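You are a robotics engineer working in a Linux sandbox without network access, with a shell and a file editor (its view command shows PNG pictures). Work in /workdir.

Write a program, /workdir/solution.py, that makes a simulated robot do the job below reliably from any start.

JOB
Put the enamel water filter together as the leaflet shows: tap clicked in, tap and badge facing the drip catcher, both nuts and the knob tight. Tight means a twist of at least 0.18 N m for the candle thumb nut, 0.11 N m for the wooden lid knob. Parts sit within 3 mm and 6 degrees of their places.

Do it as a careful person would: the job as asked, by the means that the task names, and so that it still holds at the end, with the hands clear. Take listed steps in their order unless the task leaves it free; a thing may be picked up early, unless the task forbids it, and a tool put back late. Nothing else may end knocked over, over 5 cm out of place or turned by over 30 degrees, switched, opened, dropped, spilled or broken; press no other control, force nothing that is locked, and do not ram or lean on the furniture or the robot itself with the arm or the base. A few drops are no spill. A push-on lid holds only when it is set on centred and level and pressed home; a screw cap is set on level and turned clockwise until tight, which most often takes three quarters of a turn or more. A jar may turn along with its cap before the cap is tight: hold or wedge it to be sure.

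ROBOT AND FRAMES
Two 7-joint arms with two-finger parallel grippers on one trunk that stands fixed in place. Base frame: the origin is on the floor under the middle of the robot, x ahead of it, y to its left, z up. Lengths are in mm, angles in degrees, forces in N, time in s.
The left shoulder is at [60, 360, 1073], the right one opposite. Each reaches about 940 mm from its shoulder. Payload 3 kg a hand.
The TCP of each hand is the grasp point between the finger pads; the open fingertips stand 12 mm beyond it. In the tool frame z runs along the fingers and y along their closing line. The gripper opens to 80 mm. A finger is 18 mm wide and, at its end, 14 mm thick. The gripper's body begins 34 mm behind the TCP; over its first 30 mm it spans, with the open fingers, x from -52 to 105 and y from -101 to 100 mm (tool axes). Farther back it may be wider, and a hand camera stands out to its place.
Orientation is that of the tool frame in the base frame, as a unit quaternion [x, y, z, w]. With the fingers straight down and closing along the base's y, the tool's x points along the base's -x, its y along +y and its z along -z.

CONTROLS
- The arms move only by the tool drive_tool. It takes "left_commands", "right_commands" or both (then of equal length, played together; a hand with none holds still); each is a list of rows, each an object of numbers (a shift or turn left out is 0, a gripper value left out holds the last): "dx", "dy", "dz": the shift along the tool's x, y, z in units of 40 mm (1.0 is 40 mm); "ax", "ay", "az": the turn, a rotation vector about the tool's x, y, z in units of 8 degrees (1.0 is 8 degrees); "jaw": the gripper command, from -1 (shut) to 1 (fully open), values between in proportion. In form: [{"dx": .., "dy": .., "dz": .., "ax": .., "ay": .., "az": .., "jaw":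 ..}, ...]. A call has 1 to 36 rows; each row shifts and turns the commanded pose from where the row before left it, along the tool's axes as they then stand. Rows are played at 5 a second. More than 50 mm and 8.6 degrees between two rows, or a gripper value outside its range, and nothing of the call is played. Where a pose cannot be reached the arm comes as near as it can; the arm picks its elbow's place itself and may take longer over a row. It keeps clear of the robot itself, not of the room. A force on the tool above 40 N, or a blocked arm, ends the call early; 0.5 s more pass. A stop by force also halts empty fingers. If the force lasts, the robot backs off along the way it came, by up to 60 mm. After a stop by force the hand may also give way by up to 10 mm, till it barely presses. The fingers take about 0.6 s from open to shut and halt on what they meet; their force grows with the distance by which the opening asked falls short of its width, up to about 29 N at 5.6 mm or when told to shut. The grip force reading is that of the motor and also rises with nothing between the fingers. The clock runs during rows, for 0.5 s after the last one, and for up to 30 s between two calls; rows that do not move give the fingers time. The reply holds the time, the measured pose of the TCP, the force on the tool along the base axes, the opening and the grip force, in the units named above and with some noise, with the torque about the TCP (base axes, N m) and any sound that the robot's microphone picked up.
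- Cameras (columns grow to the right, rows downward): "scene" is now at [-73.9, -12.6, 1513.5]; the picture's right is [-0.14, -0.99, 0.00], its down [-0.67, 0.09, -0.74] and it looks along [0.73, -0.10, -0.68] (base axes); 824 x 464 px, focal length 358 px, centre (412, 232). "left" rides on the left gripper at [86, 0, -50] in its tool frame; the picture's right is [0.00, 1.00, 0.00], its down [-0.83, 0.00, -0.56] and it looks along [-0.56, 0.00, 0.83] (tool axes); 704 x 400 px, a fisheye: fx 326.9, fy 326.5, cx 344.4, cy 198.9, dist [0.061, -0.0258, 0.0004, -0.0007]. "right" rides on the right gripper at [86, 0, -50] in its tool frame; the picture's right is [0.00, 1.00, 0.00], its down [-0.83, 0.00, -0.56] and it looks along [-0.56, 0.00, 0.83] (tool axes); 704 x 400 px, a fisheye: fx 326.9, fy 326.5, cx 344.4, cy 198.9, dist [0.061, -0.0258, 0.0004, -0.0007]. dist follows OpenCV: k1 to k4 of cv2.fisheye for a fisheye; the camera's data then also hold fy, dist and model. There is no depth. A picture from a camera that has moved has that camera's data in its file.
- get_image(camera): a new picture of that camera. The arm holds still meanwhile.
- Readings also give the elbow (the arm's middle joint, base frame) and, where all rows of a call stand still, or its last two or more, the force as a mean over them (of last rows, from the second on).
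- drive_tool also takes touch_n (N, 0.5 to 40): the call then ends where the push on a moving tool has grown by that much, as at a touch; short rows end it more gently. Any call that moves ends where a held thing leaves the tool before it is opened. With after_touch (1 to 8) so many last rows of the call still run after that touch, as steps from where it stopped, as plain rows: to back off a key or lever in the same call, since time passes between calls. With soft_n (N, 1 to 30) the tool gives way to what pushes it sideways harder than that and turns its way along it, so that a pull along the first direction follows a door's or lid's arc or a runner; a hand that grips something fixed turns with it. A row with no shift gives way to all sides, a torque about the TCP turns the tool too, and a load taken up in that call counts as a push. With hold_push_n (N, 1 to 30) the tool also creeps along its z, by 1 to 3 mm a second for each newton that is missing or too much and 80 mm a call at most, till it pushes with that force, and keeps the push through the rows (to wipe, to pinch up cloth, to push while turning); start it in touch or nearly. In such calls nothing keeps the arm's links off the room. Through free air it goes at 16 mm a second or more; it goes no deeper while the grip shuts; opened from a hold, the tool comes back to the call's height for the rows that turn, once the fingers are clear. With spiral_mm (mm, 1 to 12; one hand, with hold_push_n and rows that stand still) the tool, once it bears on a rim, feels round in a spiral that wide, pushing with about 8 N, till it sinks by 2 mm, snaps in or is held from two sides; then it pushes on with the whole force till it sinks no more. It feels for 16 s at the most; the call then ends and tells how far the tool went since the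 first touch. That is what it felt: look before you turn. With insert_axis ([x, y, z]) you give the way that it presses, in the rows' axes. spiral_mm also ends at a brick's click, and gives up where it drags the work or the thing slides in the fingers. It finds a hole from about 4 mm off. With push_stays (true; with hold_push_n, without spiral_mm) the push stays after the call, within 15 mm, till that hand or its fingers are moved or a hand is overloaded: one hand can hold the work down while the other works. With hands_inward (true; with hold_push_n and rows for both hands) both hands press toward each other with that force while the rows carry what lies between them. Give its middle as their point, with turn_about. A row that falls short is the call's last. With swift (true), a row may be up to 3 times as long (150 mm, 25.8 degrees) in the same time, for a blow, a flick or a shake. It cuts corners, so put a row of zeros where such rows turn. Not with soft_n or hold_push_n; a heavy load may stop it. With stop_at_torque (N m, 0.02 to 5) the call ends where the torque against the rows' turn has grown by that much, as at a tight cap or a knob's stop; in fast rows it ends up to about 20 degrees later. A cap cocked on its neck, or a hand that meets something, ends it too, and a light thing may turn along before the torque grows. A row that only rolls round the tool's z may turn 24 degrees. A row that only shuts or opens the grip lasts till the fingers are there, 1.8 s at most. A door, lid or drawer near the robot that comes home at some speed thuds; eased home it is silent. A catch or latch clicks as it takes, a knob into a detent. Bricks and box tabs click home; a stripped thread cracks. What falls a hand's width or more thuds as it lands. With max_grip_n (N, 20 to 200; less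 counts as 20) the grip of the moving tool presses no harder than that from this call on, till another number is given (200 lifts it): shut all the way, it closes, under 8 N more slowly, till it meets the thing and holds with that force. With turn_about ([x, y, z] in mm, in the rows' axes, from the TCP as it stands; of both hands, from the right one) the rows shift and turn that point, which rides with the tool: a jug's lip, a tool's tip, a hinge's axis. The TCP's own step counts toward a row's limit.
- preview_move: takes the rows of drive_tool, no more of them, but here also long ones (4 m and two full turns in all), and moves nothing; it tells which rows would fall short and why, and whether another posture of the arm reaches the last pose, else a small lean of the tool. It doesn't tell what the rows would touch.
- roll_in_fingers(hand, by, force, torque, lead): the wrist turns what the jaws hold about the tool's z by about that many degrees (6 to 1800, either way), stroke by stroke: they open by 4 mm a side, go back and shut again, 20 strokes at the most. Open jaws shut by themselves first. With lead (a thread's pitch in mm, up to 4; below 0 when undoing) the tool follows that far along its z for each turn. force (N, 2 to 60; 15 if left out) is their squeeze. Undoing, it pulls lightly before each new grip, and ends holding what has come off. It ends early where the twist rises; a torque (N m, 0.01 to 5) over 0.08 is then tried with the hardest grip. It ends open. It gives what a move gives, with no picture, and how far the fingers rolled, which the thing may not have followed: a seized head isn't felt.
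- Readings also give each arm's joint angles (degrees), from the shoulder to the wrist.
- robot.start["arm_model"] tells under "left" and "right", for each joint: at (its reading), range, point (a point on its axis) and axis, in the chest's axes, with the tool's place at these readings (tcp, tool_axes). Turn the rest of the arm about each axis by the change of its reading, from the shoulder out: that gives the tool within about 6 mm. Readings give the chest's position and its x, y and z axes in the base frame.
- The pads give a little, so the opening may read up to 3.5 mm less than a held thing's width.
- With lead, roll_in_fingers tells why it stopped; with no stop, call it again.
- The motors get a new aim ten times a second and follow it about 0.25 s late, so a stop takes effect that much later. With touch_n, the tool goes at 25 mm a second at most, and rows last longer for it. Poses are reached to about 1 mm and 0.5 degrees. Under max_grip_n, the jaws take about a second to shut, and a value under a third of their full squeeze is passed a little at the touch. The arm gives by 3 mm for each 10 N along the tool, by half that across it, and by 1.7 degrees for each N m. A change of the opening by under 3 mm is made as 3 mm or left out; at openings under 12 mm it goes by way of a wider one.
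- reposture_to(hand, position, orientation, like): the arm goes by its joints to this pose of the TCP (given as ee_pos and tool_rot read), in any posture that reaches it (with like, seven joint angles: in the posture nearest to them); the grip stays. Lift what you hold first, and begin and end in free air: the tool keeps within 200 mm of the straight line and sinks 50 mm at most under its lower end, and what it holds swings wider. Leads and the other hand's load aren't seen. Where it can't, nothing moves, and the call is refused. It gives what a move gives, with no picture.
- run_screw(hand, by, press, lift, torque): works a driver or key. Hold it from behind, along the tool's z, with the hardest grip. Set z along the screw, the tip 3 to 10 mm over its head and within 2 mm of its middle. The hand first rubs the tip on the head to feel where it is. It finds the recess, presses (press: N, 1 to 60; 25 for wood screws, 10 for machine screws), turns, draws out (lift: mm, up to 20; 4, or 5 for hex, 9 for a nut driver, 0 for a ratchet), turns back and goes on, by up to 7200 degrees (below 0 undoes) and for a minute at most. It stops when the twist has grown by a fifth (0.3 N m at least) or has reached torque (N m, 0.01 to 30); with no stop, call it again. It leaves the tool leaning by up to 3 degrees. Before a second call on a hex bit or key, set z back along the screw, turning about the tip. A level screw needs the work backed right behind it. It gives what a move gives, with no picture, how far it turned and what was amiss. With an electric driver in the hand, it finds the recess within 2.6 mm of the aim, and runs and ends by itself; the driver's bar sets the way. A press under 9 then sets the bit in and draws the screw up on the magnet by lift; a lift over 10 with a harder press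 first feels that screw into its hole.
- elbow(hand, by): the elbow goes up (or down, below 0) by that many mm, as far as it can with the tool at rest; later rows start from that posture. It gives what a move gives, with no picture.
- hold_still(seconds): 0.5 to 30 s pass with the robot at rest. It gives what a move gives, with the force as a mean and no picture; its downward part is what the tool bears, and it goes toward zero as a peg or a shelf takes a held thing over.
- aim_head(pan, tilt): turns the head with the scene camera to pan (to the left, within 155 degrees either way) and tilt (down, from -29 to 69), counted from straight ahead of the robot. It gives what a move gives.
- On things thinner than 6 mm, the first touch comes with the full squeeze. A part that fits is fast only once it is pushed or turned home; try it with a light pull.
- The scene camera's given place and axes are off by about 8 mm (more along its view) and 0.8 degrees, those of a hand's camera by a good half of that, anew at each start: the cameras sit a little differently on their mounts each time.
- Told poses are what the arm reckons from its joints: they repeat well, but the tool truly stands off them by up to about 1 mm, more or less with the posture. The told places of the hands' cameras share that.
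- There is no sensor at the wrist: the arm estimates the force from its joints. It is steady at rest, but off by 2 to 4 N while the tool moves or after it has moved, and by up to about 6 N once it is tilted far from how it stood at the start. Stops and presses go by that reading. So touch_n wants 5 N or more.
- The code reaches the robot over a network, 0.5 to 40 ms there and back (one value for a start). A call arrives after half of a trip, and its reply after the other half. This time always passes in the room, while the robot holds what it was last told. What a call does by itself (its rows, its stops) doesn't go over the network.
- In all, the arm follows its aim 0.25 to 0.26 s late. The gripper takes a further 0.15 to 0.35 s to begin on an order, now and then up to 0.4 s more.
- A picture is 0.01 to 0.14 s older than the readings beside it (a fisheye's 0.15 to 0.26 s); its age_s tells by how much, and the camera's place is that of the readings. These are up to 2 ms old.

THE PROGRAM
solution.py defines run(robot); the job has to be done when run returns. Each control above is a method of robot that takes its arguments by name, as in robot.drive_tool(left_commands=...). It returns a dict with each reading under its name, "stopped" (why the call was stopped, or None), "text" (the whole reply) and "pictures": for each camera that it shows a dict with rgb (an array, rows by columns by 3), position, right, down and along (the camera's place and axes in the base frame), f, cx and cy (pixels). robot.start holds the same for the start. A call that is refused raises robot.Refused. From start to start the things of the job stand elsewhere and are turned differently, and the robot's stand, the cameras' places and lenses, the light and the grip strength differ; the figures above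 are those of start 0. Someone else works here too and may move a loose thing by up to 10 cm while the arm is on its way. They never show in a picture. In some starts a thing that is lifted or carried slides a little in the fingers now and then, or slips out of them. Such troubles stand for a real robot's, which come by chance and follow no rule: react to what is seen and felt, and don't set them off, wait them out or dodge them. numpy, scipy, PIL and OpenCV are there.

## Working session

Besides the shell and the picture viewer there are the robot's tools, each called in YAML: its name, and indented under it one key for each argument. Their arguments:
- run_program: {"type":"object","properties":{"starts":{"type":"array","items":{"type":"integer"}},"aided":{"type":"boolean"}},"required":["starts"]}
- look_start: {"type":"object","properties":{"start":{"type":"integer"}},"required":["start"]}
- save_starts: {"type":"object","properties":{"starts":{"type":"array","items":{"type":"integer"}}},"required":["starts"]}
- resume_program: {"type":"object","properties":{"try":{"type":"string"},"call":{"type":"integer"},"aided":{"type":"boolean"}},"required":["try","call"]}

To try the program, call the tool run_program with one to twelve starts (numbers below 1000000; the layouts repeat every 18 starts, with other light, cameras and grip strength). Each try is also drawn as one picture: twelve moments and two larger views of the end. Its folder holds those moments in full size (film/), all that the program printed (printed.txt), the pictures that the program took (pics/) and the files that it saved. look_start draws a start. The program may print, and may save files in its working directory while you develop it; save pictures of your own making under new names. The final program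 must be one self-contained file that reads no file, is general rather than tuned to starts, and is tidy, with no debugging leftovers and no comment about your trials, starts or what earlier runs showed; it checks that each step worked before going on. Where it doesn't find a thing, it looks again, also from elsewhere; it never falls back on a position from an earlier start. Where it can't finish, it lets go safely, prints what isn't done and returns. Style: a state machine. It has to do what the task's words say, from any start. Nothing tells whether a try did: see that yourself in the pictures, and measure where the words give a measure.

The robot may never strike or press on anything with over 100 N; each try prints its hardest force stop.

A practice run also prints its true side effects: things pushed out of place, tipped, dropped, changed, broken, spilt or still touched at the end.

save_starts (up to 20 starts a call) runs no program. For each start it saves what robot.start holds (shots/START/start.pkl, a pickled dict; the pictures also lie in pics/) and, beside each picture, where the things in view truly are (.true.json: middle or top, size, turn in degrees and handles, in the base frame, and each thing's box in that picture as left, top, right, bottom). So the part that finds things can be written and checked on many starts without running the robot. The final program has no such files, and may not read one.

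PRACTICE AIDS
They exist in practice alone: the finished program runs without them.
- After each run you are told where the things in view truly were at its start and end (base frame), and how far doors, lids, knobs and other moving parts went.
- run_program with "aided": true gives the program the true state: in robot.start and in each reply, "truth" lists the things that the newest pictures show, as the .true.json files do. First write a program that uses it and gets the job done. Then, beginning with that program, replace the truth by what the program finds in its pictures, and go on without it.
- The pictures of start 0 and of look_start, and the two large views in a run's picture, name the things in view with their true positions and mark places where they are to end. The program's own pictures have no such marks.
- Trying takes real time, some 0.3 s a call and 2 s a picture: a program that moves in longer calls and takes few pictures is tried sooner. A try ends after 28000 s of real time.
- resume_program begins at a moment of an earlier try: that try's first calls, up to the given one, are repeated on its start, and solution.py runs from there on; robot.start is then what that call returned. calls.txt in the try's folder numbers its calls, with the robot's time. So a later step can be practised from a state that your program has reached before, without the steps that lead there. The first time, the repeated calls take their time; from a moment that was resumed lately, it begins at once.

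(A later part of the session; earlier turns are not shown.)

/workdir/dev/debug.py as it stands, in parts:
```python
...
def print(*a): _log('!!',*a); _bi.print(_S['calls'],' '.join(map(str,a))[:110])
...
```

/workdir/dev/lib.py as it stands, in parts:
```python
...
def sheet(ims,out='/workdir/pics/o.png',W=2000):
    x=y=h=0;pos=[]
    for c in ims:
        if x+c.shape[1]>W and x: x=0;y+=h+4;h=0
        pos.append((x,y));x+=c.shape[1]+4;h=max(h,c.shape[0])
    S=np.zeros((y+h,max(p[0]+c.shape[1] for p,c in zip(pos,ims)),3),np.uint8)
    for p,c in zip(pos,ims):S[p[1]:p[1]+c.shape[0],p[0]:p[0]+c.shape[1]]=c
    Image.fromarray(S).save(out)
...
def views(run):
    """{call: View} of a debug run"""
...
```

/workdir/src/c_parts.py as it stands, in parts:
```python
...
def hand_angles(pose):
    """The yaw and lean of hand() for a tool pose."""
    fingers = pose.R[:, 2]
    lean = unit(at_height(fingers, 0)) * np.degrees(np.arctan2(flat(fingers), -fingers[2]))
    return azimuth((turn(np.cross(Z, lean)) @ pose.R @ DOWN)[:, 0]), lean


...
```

View /workdir/pics/o.png

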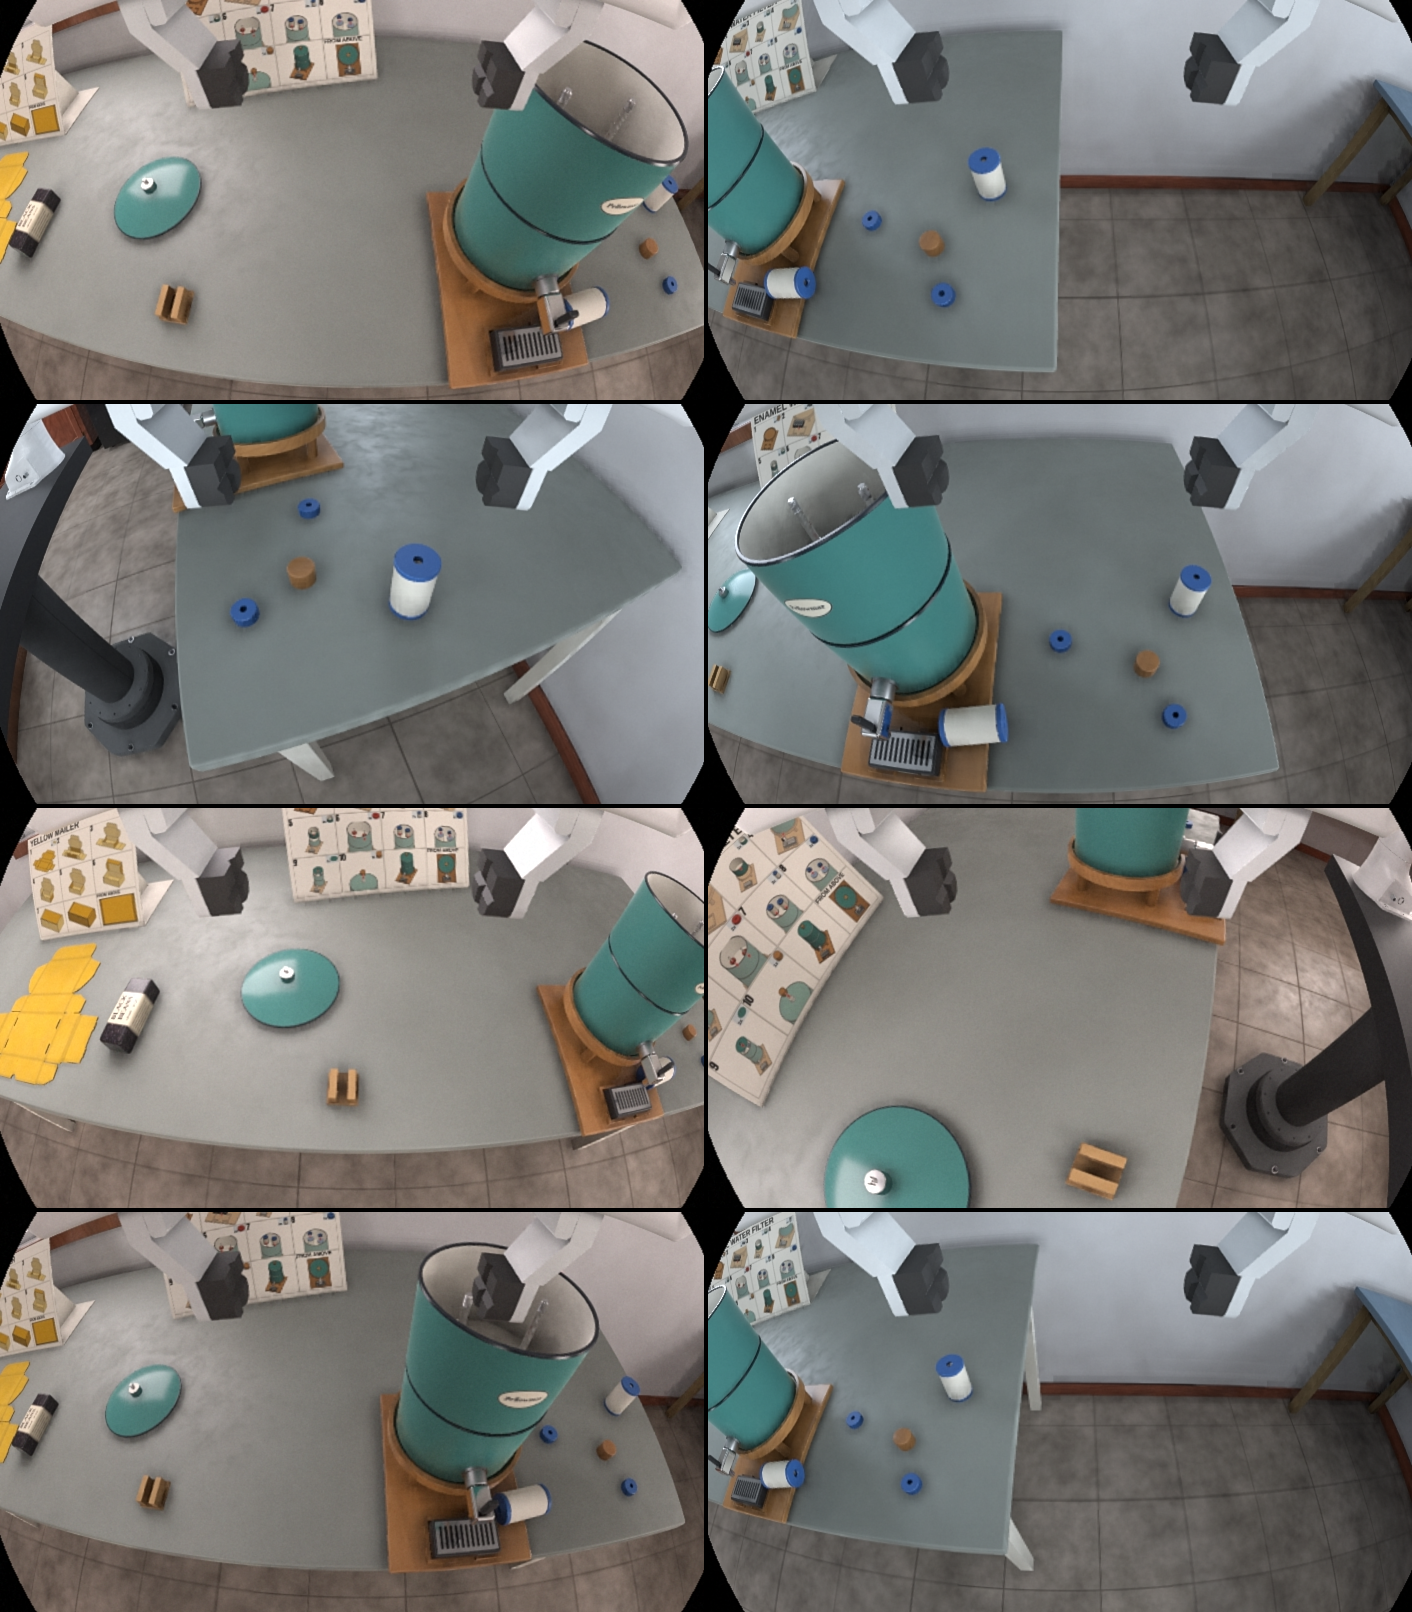

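```bash
cd /workdir; grep "  aim \|pushed\|heard" runs/063_start2013/log.txt | cut -c1-190; grep -B2 "knob is no longer" runs/063_start2013/log.txt | head; grep -B3 "row 14" runs/063_start2013/log.txt | grep route;  grep -B3 "row 16" runs/063_start2021/log.txt | grep route; sed -n '/ 314 /,/ 345 /p' runs/063_start2013/log.txt | cut -c1-170;  grep -A14 "^ 927" runs/063_start2018/log.txt | cut -c1-170; grep -B4 "^ 927" runs/063_start2018/log.txt | cut -c1-170
```

```text
 243  427    aim [577.   11.6 839.9] socket [0.1 3.5 0.3] err [-0.4 -1.2  0. ] yaw 1.0 err [0.4 0.2 3.4] yaw -0.4
 258  445    pushed False [563.3  10.1 840.3] [-2.9  0.6 -1.6]
 261  449    aim [576.8  11.4 842.5] socket [0.  3.3 0.7] err [-0.4 -1.2  0. ] yaw 1.0 err [ 0.6 -0.3  5. ] yaw -0.4
 276  467    pushed False [563.1  10.2 842.2] [-2.9 -2.5 -1.7]
 279  471    aim [576.5  11.3 844.6] socket [0.1 3.1 0.5] err [-0.4 -1.2  0. ] yaw 1.0 err [ 0.3 -0.7  1.4] yaw -0.2
 292  491     heard: snap
 296  495    pushed True [578.6  11.2 844.6] [-3.2 -0.4 -2.5]
1071 1765     heard: thud
1071 1765     heard: thud
1071 1765     STOP stopped in row 14 (right hand): the held thing left the tool; the commanded pose is now the measured one
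1071 1765 !! fit_knob: the lid knob is no longer in the fingers
1070 1762    route 832,-327,781 801,-241,781 801,-241,1112 708,15,1112 708,15,1097
 135  258    route 579,260,790 579,260,804 540,141,804 556,22,804 556,22,804
 927 1525     see lid knob 25/33 [ 776.6 -221.7  733.4]  err [ 2.6 -5.7  3.4]
 933 1533    route 775,-216,782 776,-312,781
 936 1535     hold lid knob True 34/37 [-0.2 -0.1 -1.9] [-0.1 -0.  -0.1] err [ 1.1 -0.3  1.2]
 938 1543    lowered to 1.6 above [ 776.7 -311.2  746.8] F [ 0.4 -0.1 -0.1] open 31.4
 942 1547     see lid knob 48/48 [ 776.9 -310.9  731.9]  err [0.9 0.1 1.9]
 942 1547   plan lid knob 2.2 right [ 777. -311.  747.] yaw 0 lean 0 -> [ 709.  -33. 1080.] yaw 167 lean 0
 949 1557     see lid knob 48/48 [ 775.8 -310.4  731.5]  err [-0.2  0.6  1.5]
 953 1564     see lid knob 28/29 [ 775.8 -310.4  731.1]  err [-0.2  0.6  1.1]
 959 1570    route 775,-310,781 775,-310,1111 708,-33,1111 708,-33,1096
 963 1582     hold lid knob True 17/17 [ 0.1 -0.1 -1.3] [ 0.3 -0.2 -0.3] err [0.6 0.6 1.1] tilt 1
 963 1582     see lid 49/52 [ 708.3  -31.9 1020. ]  err [-0.7  1.1  1.5]
 969 1587     hold lid knob True 17/17 [ 0.1 -0.  -1.5] [ 0.3 -0.2 -0.3] err [0.6 0.6 0.9] tilt 1
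 969 1587     see lid 48/49 [ 707.9  -32.1 1020.1]  err [-1.1  0.9  1.6]
 972 1589     hold lid knob True 17/17 [ 0.1 -0.  -1.6] [ 0.3 -0.2 -0.3] err [0.7 0.6 1.2] tilt 1
 972 1589     see lid 48/49 [ 708.   -32.1 1020.3]  err [-1.   0.9  1.8]
 917 1507   plan lid knob 2.2 right [ 775. -217.  747.] yaw 45 lean 0 -> [ 709.  -33. 1080.] yaw 122 lean 0
 917 1507   plan lid knob 2.2 right [ 775. -217.  747.] yaw 0 lean 0 -> [ 709.  -33. 1080.] yaw 167 lean 0
 917 1507   plan lid knob 5.3 right [ 775. -217.  747.] yaw 105 lean 20 -> [ 776. -312.  747.] yaw 105 lean 20
 923 1519     see lid knob 48/48 [ 775.1 -216.4  731.9]  err [ 1.1 -0.4  1.9]
 927 1525     see lid knob 25/33 [ 776.6 -221.7  733.4]  err [ 2.6 -5.7  3.4]
```

```bash
cd /workdir/dev; python3 - <<'EOF'
from lib import *
V=views('063_start2013'); ims=[]
for c in [c for c in V.calls if 240<c<300]:
    v=V[c]; print(c,[(t['centre'],t['tilt']) for t in v.truth if t['name'].startswith('push')],v.tool.p,hand_angles(v.tool))
    ims.append(v.rgb.astype(np.uint8)[::-1,::-1][:260,180:560])
for c in (319,328): ims.append(V[c].rgb.astype(np.uint8)[::-1,::-1])
V=views('063_start2011')
for c in (34,59): ims.append(V[c].rgb.astype(np.uint8)[::-1,::-1])
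sheet(ims,W=1420)
EOF
```

```text
243 [([550.0, 57.0, 881.0], 86)] [538.   56.7 886. ] (np.float64(2.910744732009785), array([20.15,  0.86,  0.  ]))
261 [([549.0, 58.0, 877.0], 82)] [537.4  57.2 886.6] (np.float64(2.907790930217763), array([19.9 ,  0.97,  0.  ]))
279 [([549.0, 59.0, 877.0], 82)] [537.2  57.8 885.9] (np.float64(3.2598557707683393), array([20.26,  0.81,  0.  ]))
```

View /workdir/pics/o.png

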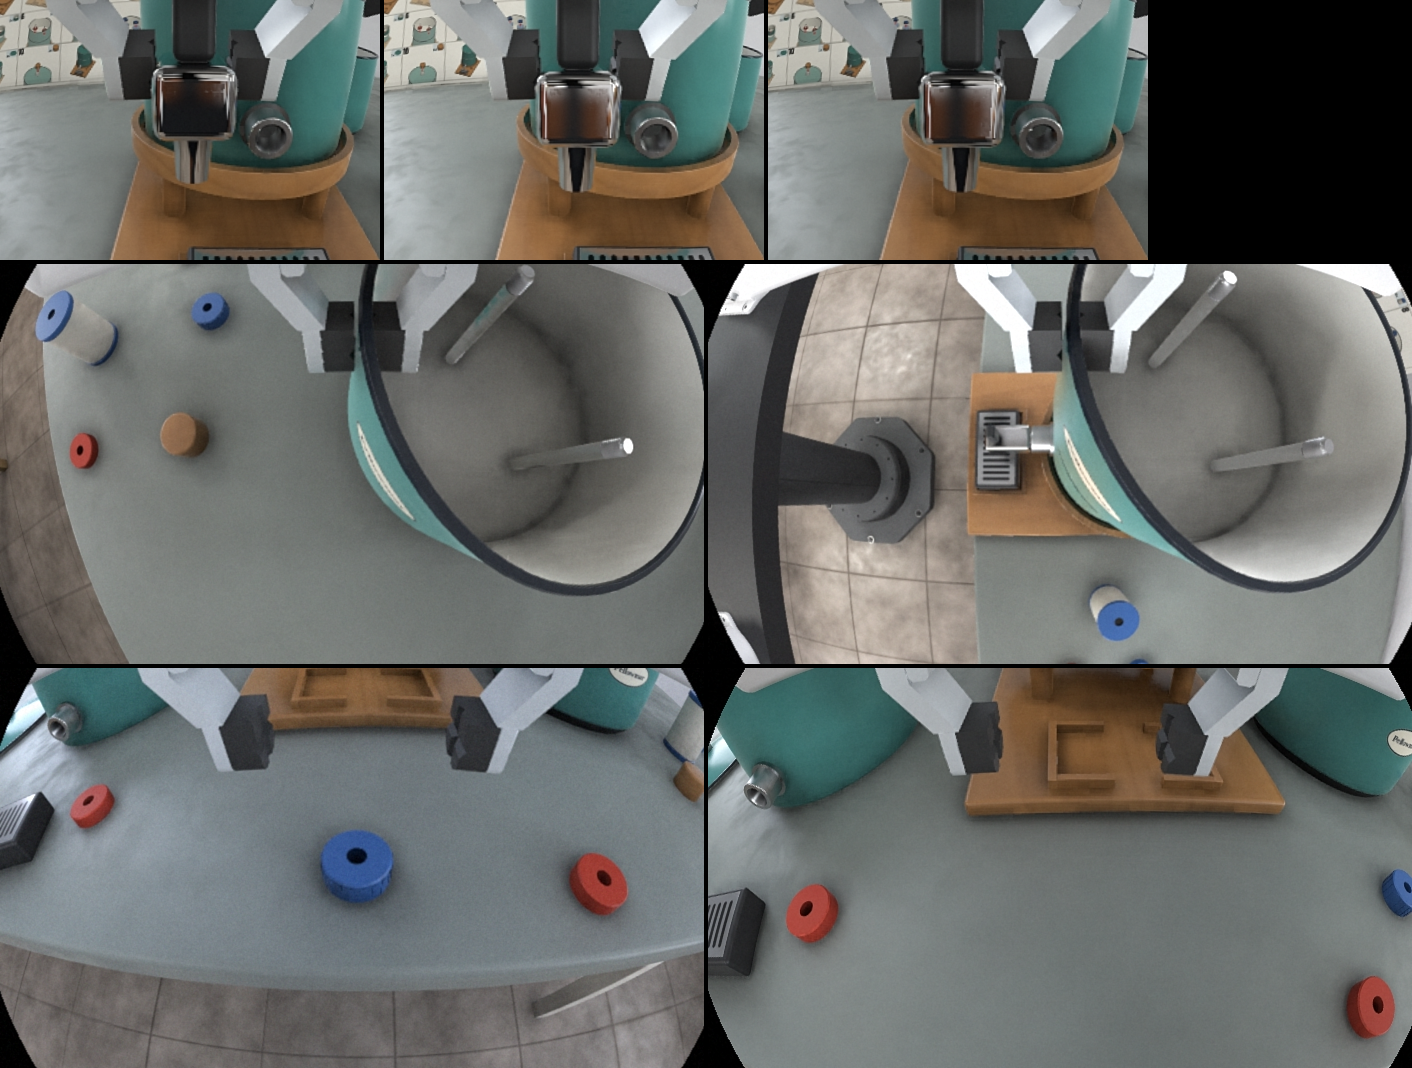

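```bash
cd /workdir; wc -l src/*.py; cat src/f_plan.py
```

```text
   102 src/a_geom.py
   317 src/b_view.py
   308 src/c_parts.py
   247 src/d_find.py
   167 src/e_arm.py
   192 src/f_plan.py
   303 src/g_work.py
   458 src/h_job.py
  2094 total


# ---------------------------------------------------------------- planning

Plan = collections.namedtuple("Plan", "cost arm grip goal")
FRONT_X, LEAFLETS_X = 527.0, 1005.0
STAND_X = 662.0
HOVER = 60.0


def spins(pose):
    return [pose @ Pose.level(0 * Z, yaw) for yaw in range(0, 360, 15)]


def dives(way):
    """Whether a way ends with a long descent, before which the elbow can be unwound."""
    return len(way) > 1 and way[-2].p[2] > way[-1].p[2] + 30


def peril(x, height):
    """How bad a place is for a load: the higher and the nearer the table's front edge, the worse."""
    return np.minimum(height, 200) / 80 + np.maximum(FRONT_X + 60 + height / 3 - x, 0) / 20


class Planner:
    """Chooses ways, grips and places that keep the arms clear of the scene."""

    def __init__(self, scene, arms):
        self.scene, self.arms = scene, arms
        self.immovable = {scene.tap, scene.rest}

    def gaps(self, arm, poses, opening, but=(), loaded=False, since=None):
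        """For each pose, how near the arm (with its load, if loaded) comes to anything."""
        spheres = np.array([arm.body(pose, opening, since) for pose in poses])
        gaps = np.minimum(LEAFLETS_X - spheres[..., 0], spheres[..., 2] - TABLE)
        gaps[:, :2 * len(FINGER)] = np.inf
        if loaded:
            cloud = np.array([(pose @ arm.hold)(arm.load.kind.cloud) for pose in poses])
            spheres = np.hstack([spheres, np.pad(cloud, ((0, 0), (0, 0), (0, 1)))])
            gaps = np.hstack([gaps, np.full(cloud.shape[:2], np.inf)])
        centres, radii = spheres[..., :3], spheres[..., 3]
        for part in self.scene.known(*but):
            near = np.linalg.norm((centres - part.pose.p)[..., :2], axis=-1) < part.kind.radius + radii + 40
            if near.any():
                gaps[near] = np.minimum(gaps[near], part.distance(centres[near]))
        return (gaps - radii).min(1)

    def ways(self, arm, target):
        """Ways to a target over, round or past things; a load may also go low at first."""
        start = arm.aim

        def exits(pose, z):
            inward = unit(at_height(arm.shoulder - pose.p, 0))
            return [Pose(at_height(pose.p + pull * inward, z), pose.R) for pull in (0, 60, 130)]

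        leads = [start.shifted(share * at_height(target.p - start.p, 0) + X * deeper)
                 for share in (0, 0.25, 0.5, 0.75) for deeper in (0, 70, 140) if arm.load and share + deeper]
        low = max(start.p[2], target.p[2])
        yield [target]
        for z in (low, low + 15, *range(int(low) + 40, 1170, 50)):
            for last in exits(target, z):
                for first in exits(start, z):
                    middle = arm.between(first, last, 1e3, 1e3)[0]
                    yield [first, last, target]
                    yield [first, Pose([540, (first.p[1] + last.p[1]) / 2, z], middle.R), last, target]
                for lead in leads:
                    yield [lead, Pose(at_height(lead.p, z), lead.R), last, target]

    def route(self, arm, target):
        """The waypoints of a short, roomy and safe way to the target, or None."""
        start, load = arm.aim, arm.load

        def price(way):
            points = np.array([pose.p for pose in (start, *way)])
            x, _, z = np.linspace(points[:-1], points[1:], 7).T
            extra = peril(x, z - start.p[2] + load.pose.p[2] - TABLE).mean(1) if load else 0
            return np.sum(np.linalg.norm(np.diff(points, axis=0), axis=1) * (1 + extra))

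        first_gap, last_gap = self.gaps(arm, [start, target], arm.opening, [load], bool(load))
        least = min(3.0, first_gap - 0.5, max(last_gap - 0.5, 0))
        best_cost, best = np.inf, None
        for way in sorted(self.ways(arm, target), key=price):
            if price(way) > best_cost:
                break
            legs = [arm.between(a, b, 20, 10) for a, b in zip([start, *way], way)]
            cost = price(way) + 30 * max(arm.strain(pose) for pose in sum(legs, [])[len(way) > 1:])
            fresh = [start] * (len(way) - 1) + [way[-2] if dives(way) else start]
            for leg, since in zip(legs, fresh):
                if cost < best_cost:
                    gaps = self.gaps(arm, leg, arm.opening, [load], bool(load), since)
                    cost += 4 * np.maximum(30 - gaps, 0).sum() if gaps.min() > least else np.inf
            if cost < best_cost:
                best_cost, best = cost, way
        return best

    def effort(self, arm, pose, rise, opening, but):
        """How awkward it is to come down by rise to a pose: 0 at best, inf if it cannot be done."""
        strain = max(arm.strain(pose, 4), arm.strain(pose.shifted(Z * rise), 4))
        if strain == np.inf:
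            return strain
        gap = self.gaps(arm, [pose.shifted(Z * rise * s) for s in (0, 0.3, 0.65, 1)], opening, but).min()
        lean = np.linalg.norm(hand_angles(pose)[1])
        return strain + 20 / gap + lean / 20 if gap > 1.5 else np.inf

    def transfer(self, part, goals, hover_z, grips=None, arms=None, start=None):
        """The easiest Plan that takes the part (from start) to one of the goals (cost, pose), or None."""
        kind, start = part.kind, start or part.pose
        picks = [(self.effort(arm, start @ grip, HOVER, kind.gape, self.scene.under(part)), arm, grip)
                 for arm in arms or self.arms for grip in grips or kind.grips]
        best, efforts = Plan(np.inf, None, None, None), {}
        for cost, arm, grip in sorted(picks, key=lambda pick: pick[0]):
            for extra, goal in goals:
                if cost + extra < best.cost:
                    pose = goal @ grip
                    key = (arm, *np.round(pose.p, 1), *np.round(pose.R.ravel(), 2))
                    if key not in efforts:
                        efforts[key] = self.effort(arm, pose, hover_z - goal.p[2], kind.width + 12, (part,))
                    if cost + extra + efforts[key] < best.cost:
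                        best = Plan(cost + extra + efforts[key], arm, grip, goal)
        return best if best.arm else None

    def sweep(self, target):
        """The poses that the stand passes on its way to a target."""
        start = self.scene.stand.pose
        return [Pose.level(start.p + s * (target.p - start.p), start.yaw + s * wrap(target.yaw - start.yaw))
                for s in np.linspace(0.2, 1, 5)]

    def can_take(self, part, limit=np.inf):
        """Whether some hand gets at a part with less than that effort."""
        return any(self.effort(arm, part.pose @ grip, HOVER, part.kind.gape, self.scene.under(part)) < limit
                   for grip in part.kind.grips for arm in self.arms)

    def shut_in(self, part, target):
        """Whether the filter, standing at the target and built up to this part, keeps the hands from it."""
        if part.kind is REST or part.gap(STAND, target) > 130:
            return False
        future = self.scene.copy()
        future.stand.pose = target
        for pot in (future.tank, future.chamber)[:{CATCHER: 0, TANK: 0, TAP: 1, CHAMBER: 1}.get(part.kind, 2)]:
            pot.set(pot.goal, True)
        return not Planner(future, self.arms).can_take(future.parts[self.scene.parts.index(part)], 6)

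    def in_way(self, target):
        """The loose parts that the stand would hit on its way to a target, or shut in there."""
        stand = self.scene.stand

        def hit(part):
            least = min(14, part.gap(STAND, stand.pose) - 1)
            return any(part.gap(STAND, pose) < least for pose in self.sweep(target))

        return [part for part in self.scene.known(stand)
                if hit(part) or (self.shut_in(part, target) and self.can_take(part))]

    def stand_target(self):
        """Where both hands reach all of the filter, with the fewest parts to be moved aside."""
        scene = self.scene
        side = 0.2 * np.mean([part.pose.p[1] for part in scene.known() if part.kind.radius < 30])
        burdens, cornered = {LID: 5, TANK: 5, CHAMBER: 5, CANDLE: 2}, not self.can_take(scene.catcher)
        best_cost, best = np.inf, None
        for cost, y, yaw in sorted((((y - side) / 45) ** 2 + abs(yaw) / 15, y, yaw)
                                   for y in range(-140, 141, 10) for yaw in (-6, 0, 6)):
            if cost < best_cost:
                target = Pose.level([STAND_X, y, TABLE], yaw)
                for part in self.in_way(target):
                    cost += 100 if part in self.immovable else burdens.get(part.kind, 1)
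                cost += 50 * (cornered and self.shut_in(scene.catcher, target))
                if cost < best_cost:
                    best_cost, best = cost, target
        return best

    def spots(self, part, target, arms, count=4):
        """Goals (cost, pose) at count spots for each arm: on the bare table and off the stand's way."""
        scene, kind = self.scene, part.kind
        cells = GRID[::6, ::6].reshape(-1, 3)
        room = CELL * ndimage.distance_transform_edt(np.pad(scene.bare, 1))[1:-1:6, 1:-1:6].ravel() + 20
        for other in scene.known(part):
            room = np.minimum(room, other.distance(cells + Z * 10) - other.kind.height / 6)
        for pose in self.sweep(target):
            room = np.minimum(room, STAND.distance(pose, cells + Z * 10))
        room = np.minimum(room, np.linalg.norm((cells - target(SEAT))[:, :2], axis=1) - 130) - kind.radius
        costs = 80 / np.clip(room, 1, 80) + np.linalg.norm(cells - part.pose.p, axis=1) / 400
        costs += np.maximum(FRONT_X + 110 - cells[:, 0], 0) / 40
        goals = []
        for arm in arms:
            span = np.linalg.norm((cells - arm.shoulder)[:, :2], axis=1)
            usable = (room > 20) & (span > 520) & (span < 740) & (np.abs(cells[:, 1]) < 550 - kind.radius)
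            for _ in range(count):
                if usable.any():
                    k = np.where(usable, costs, np.inf).argmin()
                    goals += [(costs[k], pose) for pose in spins(Pose.level(cells[k], part.pose.yaw))]
                    usable &= np.linalg.norm(cells - cells[k], axis=1) > 50
        return goals
```

```bash
cd /workdir; cat src/d_find.py
```

```text
# ---------------------------------------------------------------- finding parts

ASKEW = 2.2


@functools.cache
def stencil(region, yaw):
    """A patch's region, turned by yaw, as a filter that takes the mean over it."""
    x, y = np.meshgrid(*[np.arange(-70, 71) * CELL] * 2, indexing="ij")
    c, s, _ = heading(yaw)
    inside = region(c * x + s * y, c * y - s * x)
    reach = np.abs(np.argwhere(inside) - 70).max()
    return (inside / inside.sum())[70 - reach:71 + reach, 70 - reach:71 + reach].astype(np.float32)


def guesses(kind, view, count):
    """The poses on the table at which the kind's colour patches suit a view best."""
    planes = [(weight * view.overhead(colour, height), region) for colour, height, weight, region in kind.patches]
    scores = np.array([sum(cv2.filter2D(plane, -1, stencil(region, yaw), borderType=cv2.BORDER_CONSTANT)
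                           for plane, region in planes) for yaw in kind.yaws])
    for _ in range(count):
        k, i, j = np.unravel_index(scores.argmax(), scores.shape)
        if scores[k, i, j] < 0.35:
            return
        yield Pose.level(GRID[i, j], kind.yaws[k])
        near = int(np.clip(kind.radius / 2, 15, 40) / CELL)
        alike = np.abs(wrap(np.array(kind.yaws) - kind.yaws[k])) < 20
        scores[alike, max(i - near, 0):i + near + 1, max(j - near, 0):j + near + 1] = 0


def find_mark(kind, pose, views, screens):
    """Fits a pot's yaw by its mark. Where none shows, the mark is taken to be on the hidden side."""
    def bare_wall(at):
        points, hiding = at(MARK_SPOTS[kind]), [*screens, *kind.mark.screens(at)]
        return sum(view.sample(view.masks[TEAL], view.project(points)) @ view.sees(points, hiding) for view in views)

    poses = [Pose.level(pose.p, yaw) for yaw in range(0, 360, 3)]
    matches = [[Match(kind.mark, p, view, 3, screens) for view in views] for p in poses]
    merits = np.array([sum(len(m.points) - 0.5 * m.expected for m in each) - 2 * bare_wall(p)
                       for p, each in zip(poses, matches)])
    merits += 0.1 * ndimage.gaussian_filter1d(merits, 10, mode="wrap")
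    peaks = np.flatnonzero(merits == ndimage.maximum_filter1d(merits, 3, mode="wrap"))
    fits = [fit(kind.mark, poses[k], views, (1, 1, 0, 0, 0, 5), (5, 3, 2), screens)
            for k in peaks[np.argsort(-merits[peaks])][:8]]
    best = max(fits, key=lambda found: found.merit - 2 * bare_wall(found.pose))
    best.pose = Pose.level(pose.p, best.pose.yaw)
    return best


def landmarks(views):
    """Sightings (part, view, its pose in that view alone) of the plainest parts, each seen often.

    A sighting's height is free, as the camera may be nearer or farther than it is told to be.
    """
    sightings = []
    for kind in (TANK, LID, STAND, CANDLE, SEAL, NUT, KNOB):
        seen = {}
        for view in views:
            for guess in guesses(kind, view, 3):
                found = fit(kind.shape, guess, [view], np.add(kind.spread, [0, 0, 8, 0, 0, 0]), (10, 8, 6, 4, 2))
                if found.good and found.hits >= 20:
                    foot = Pose.level(view.on_plane(view.project(found.pose.p), TABLE), found.pose.yaw)
                    part = next((p for p in seen if p.pose.distance_to(foot) < 32), None) or Part(kind)
                    part.pose = part.pose or foot
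                    seen.setdefault(part, {})[view] = found.pose
        sightings += [(part, *item) for part in seen if len(seen[part]) >= 3 for item in seen[part].items()]
    return sightings


def calibrate(sightings):
    """Fits the cameras' mounts to the sightings and to the hands' own open pads.

    Each view may also be off a little by itself, as the told poses of an arm are.
    """
    parts = list({part: None for part, _, _ in sightings})
    views = list({view: None for _, view, _ in sightings})
    lenses = list({view.lens: None for view in views})
    blocks = {item: slice(6 * k, 6 * k + 6) for k, item in enumerate(lenses + parts + views)}
    spread = np.concatenate([[8, 8, 12, 1, 1, 1]] * len(lenses) + [[0.6] * 3 + [0.04] * 3] * len(views))
    spread = np.insert(spread, 6 * len(lenses), np.concatenate([part.kind.spread for part in parts]) + 1e-4)
    origins = {part: part.pose for part in parts} | {view: view.tool for view in views}
    values = np.zeros(len(spread))
    for lens in lenses:
        values[blocks[lens]] = lens.mount

    def equations(part, match):
        view, rows = match.view, np.zeros((len(match.points), len(values)))
        pose = part.pose if part else view.tool
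        rows[:, blocks[view.lens]] = -(match.slopes(pose, view.pose.p).reshape(-1, 3) @ view.pose.R).reshape(-1, 6)
        if part:
            rows[:, blocks[part]] = match.slopes(pose, pose.p)
            rows[:, blocks[view]] = -match.slopes(pose, view.tool.p)
        return np.c_[rows, match.errors(pose)]

    for reach in (None, 5, 3, 2):
        matches = [(part, Match(part.kind.shape, part.pose if reach else pose, view, reach or 2))
                   for part, view, pose in sightings]
        matches += [(None, Match(PADS, view.tool, view, 2 * reach)) for view in views if reach]
        for scale in (reach, reach / 3, 0.5) if reach else (30, 10, 4, 2, 1):
            rows = np.vstack([equations(part, match) for part, match in matches])
            values += robust_step(rows[:, :-1], rows[:, -1], scale, values, spread)
            for lens in lenses:
                lens.mount = values[blocks[lens]].copy()
            for part in parts:
                part.pose = origins[part].nudged(values[blocks[part]])
            for view in views:
                view.tool = origins[view].nudged(values[blocks[view]])


class Scene:
    """All parts as they were last seen, and where the table is bare."""

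    def __init__(self):
        self.stand, self.rest = Part(STAND), Part(REST)
        self.catcher, self.tank = Part(CATCHER, self.stand, Pose(FRAME)), Part(TANK, self.stand, Pose(SEAT))
        self.tap = Part(TAP, self.tank, Pose([-118.3, 0, 0]))
        self.chamber = Part(CHAMBER, self.tank, Pose(Z * 110))
        self.seals, self.candles = ([Part(kind, self.chamber, Pose([0, y, z])) for y in (ROD_OFFSET, -ROD_OFFSET)]
                                    for kind, z in ((SEAL, 14), (CANDLE, 24)))
        self.nuts = [Part(NUT, candle, Pose(Z * CANDLE.height)) for candle in self.candles]
        self.lid = Part(LID, self.chamber, Pose(Z * 113))
        self.knob = Part(KNOB, self.lid, Pose(Z * 40))
        self.parts = [self.tank, self.chamber, self.stand, self.lid, *self.candles, self.knob,
                      *self.nuts, *self.seals, self.catcher, self.tap]
        self.bare, self.calibrated = np.zeros(GRID.shape[:2], bool), False

    def known(self, *but):
        return [part for part in (*self.parts, self.rest) if part.pose and part not in but]

    def under(self, part):
        """What lies between the fingers as they take a part."""
        return (part, self.rest) if part is self.tap else (part,)

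    def copy(self):
        scene = Scene()
        for ours, theirs in zip((*self.parts, self.rest), (*scene.parts, scene.rest)):
            theirs.pose = ours.pose
        return scene

    def screens(self, *but):
        return [screen for part in self.known(*but) for screen in part.kind.shape.screens(part.pose)]

    def sight(self, part, views, shape=None, spread=None, start=None):
        """Fits the part near its known pose. Its height may give a little, as the camera's is unsure."""
        spread = spread or (10, 10, 1.5, 0, 0, 0 if part.kind.round else 10)
        nearest = min(view.pose.distance_to(part.pose.shifted(Z * part.kind.height / 2)) for view in views)
        reach = float(np.clip(1800 / nearest, 6, 16))
        return fit(shape or part.kind.shape, start or part.pose, views, spread, (reach, reach / 2, 3, 2),
                   self.screens(part))

    def sight_on_base(self, part, views):
        """Fits a part that lies on its base, where it may also sit askew."""
        spread = (3, 3, 2, 2, 2, 0 if part.kind.round else 3)
        fits = [self.sight(part, views, spread=spread)]
        if not fits[0].good or fits[0].pose.tilt > ASKEW:
            level = Pose.level(at_height(part.pose.p, part.goal.p[2]), part.pose.yaw)
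            starts = [level.nudged(np.r_[3 * Z, tilt * heading(side)]) for tilt in (3, 6) for side in range(0, 360, 30)]
            fits += [self.sight(part, views, spread=spread, start=start) for start in (level, *starts)]
        return max(fits, key=lambda found: found.merit)

    def follow(self, part, views):
        """Brings the part's pose up to date if it is near where it was; tells whether it is."""
        level = part.placed or part.on_table
        found = self.sight(part, views) if level else self.sight_on_base(part, views)
        if found.good:
            part.pose = Pose.level(at_height(found.pose.p, part.pose.p[2]), found.pose.yaw) if level else found.pose
        return found.good

    def search(self, part, views, within=np.inf):
        """Seeks the part on the table where no other part is; tells whether it was found."""
        kind, others, screens = part.kind, self.known(part, self.rest), self.screens(part)

        def possible(pose):
            return ((not part.pose or flat(pose.p - part.pose.p) < within)
                    and all(other.gap(kind, pose) > -4 for other in others if not other.stands_on(part)))

        starts = [guess for view in views for guess in guesses(kind, view, 4)]
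        if self.tank.stands_on(part):
            starts = [part.pose.shifted([x, y, 0]) for x, y in itertools.product(range(-48, 49, 12), repeat=2)]
        tried, fits = [], []
        for guess in starts:
            if possible(guess) and not any(guess.distance_to(t) < 8 and guess.angle_to(t) < 10 for t in tried):
                tried.append(guess)
                fits.append(fit(kind.shape, guess, views, kind.spread, (10, 5, 3, 2), screens))
        best = max((f for f in fits if f.good and possible(f.pose)), key=lambda f: f.merit, default=None)
        if best:
            yaw = part.pose.yaw if kind.round and part.pose else best.pose.yaw
            part.set(Pose.level(best.pose.p, yaw), False)
        return bool(best)

    def search_tipped(self, part, views):
        """Seeks a candle that stood as one that has fallen away from its foot, and the other way round."""
        kind, last = part.kind, part.pose
        if last and part in self.candles:
            part.kind = FALLEN_CANDLE if kind is CANDLE else CANDLE
            if self.search(part, views):
                part.pose @= Pose.level(0 * Z, 180 * (part.pose.inverse()(last.p)[0] > 0))
                return True
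            part.kind = kind
        return False

    def notice(self, view, *but):
        """Seeks the loose parts that this view should show and does not."""
        for part in self.known(self.rest, *but):
            if not part.placed:
                found = self.sight(part, [view])
                if found.expected >= 30 and found.support < 0.35:
                    self.search(part, [view], 130)

    def find_yaw(self, pot, views):
        """Sets a pot's yaw by its mark; tells whether the mark showed."""
        found = find_mark(pot.kind, pot.pose, views, self.screens(pot))
        pot.pose = found.pose
        return found.hits >= 20 and found.support > 0.5

    def follow_turn(self, pot, part, shape, views):
        """Brings a pot's yaw up to date by a shape on a part that turns with it; tells whether that showed."""
        axis, screens = Pose(pot.pose.p), self.screens(part)
        best = max((fit(shape, part.pose.nudged(np.r_[0 * Z, yaw * Z], axis), views, (1, 1, 1.5, 0, 0, 2),
                        (5, 3, 2), screens, axis) for yaw in range(-30, 31, 2)), key=lambda found: found.merit)
        shown = best.hits >= 20 and best.support > 0.45
        if shown:
            pot.pose = Pose.level(pot.pose.p, pot.pose.yaw + best.pose.yaw - part.pose.yaw)
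        return shown

    def take_stock(self, views):
        """Finds all loose parts in a survey's views; gives those that did not show."""
        for _ in range(0 if self.calibrated else 2):
            sightings = landmarks(views)
            if len(sightings) < 10:
                return self.parts
            calibrate(sightings)
        missing = [part for part in self.parts if not part.placed and not (part.pose and self.follow(part, views))
                   and not self.search(part, views) and not self.search_tipped(part, views)]
        pots = [pot for pot in (self.tank, self.chamber) if pot not in missing and pot.on_table]
        if len(pots) == 2:
            poses = [pot.pose for pot in pots]
            poses.sort(key=lambda pose: max(find_mark(CHAMBER, pose, views, ()).merit, 0))
            self.tank.pose, self.chamber.pose = poses
        for pot in pots:
            self.find_yaw(pot, views)
        self.rest.pose = self.rest.pose or self.tap.pose
        self.bare = np.max([view.overhead(PALE, 0) for view in views], 0) > 0.5
        self.calibrated |= not missing
        return missing
```

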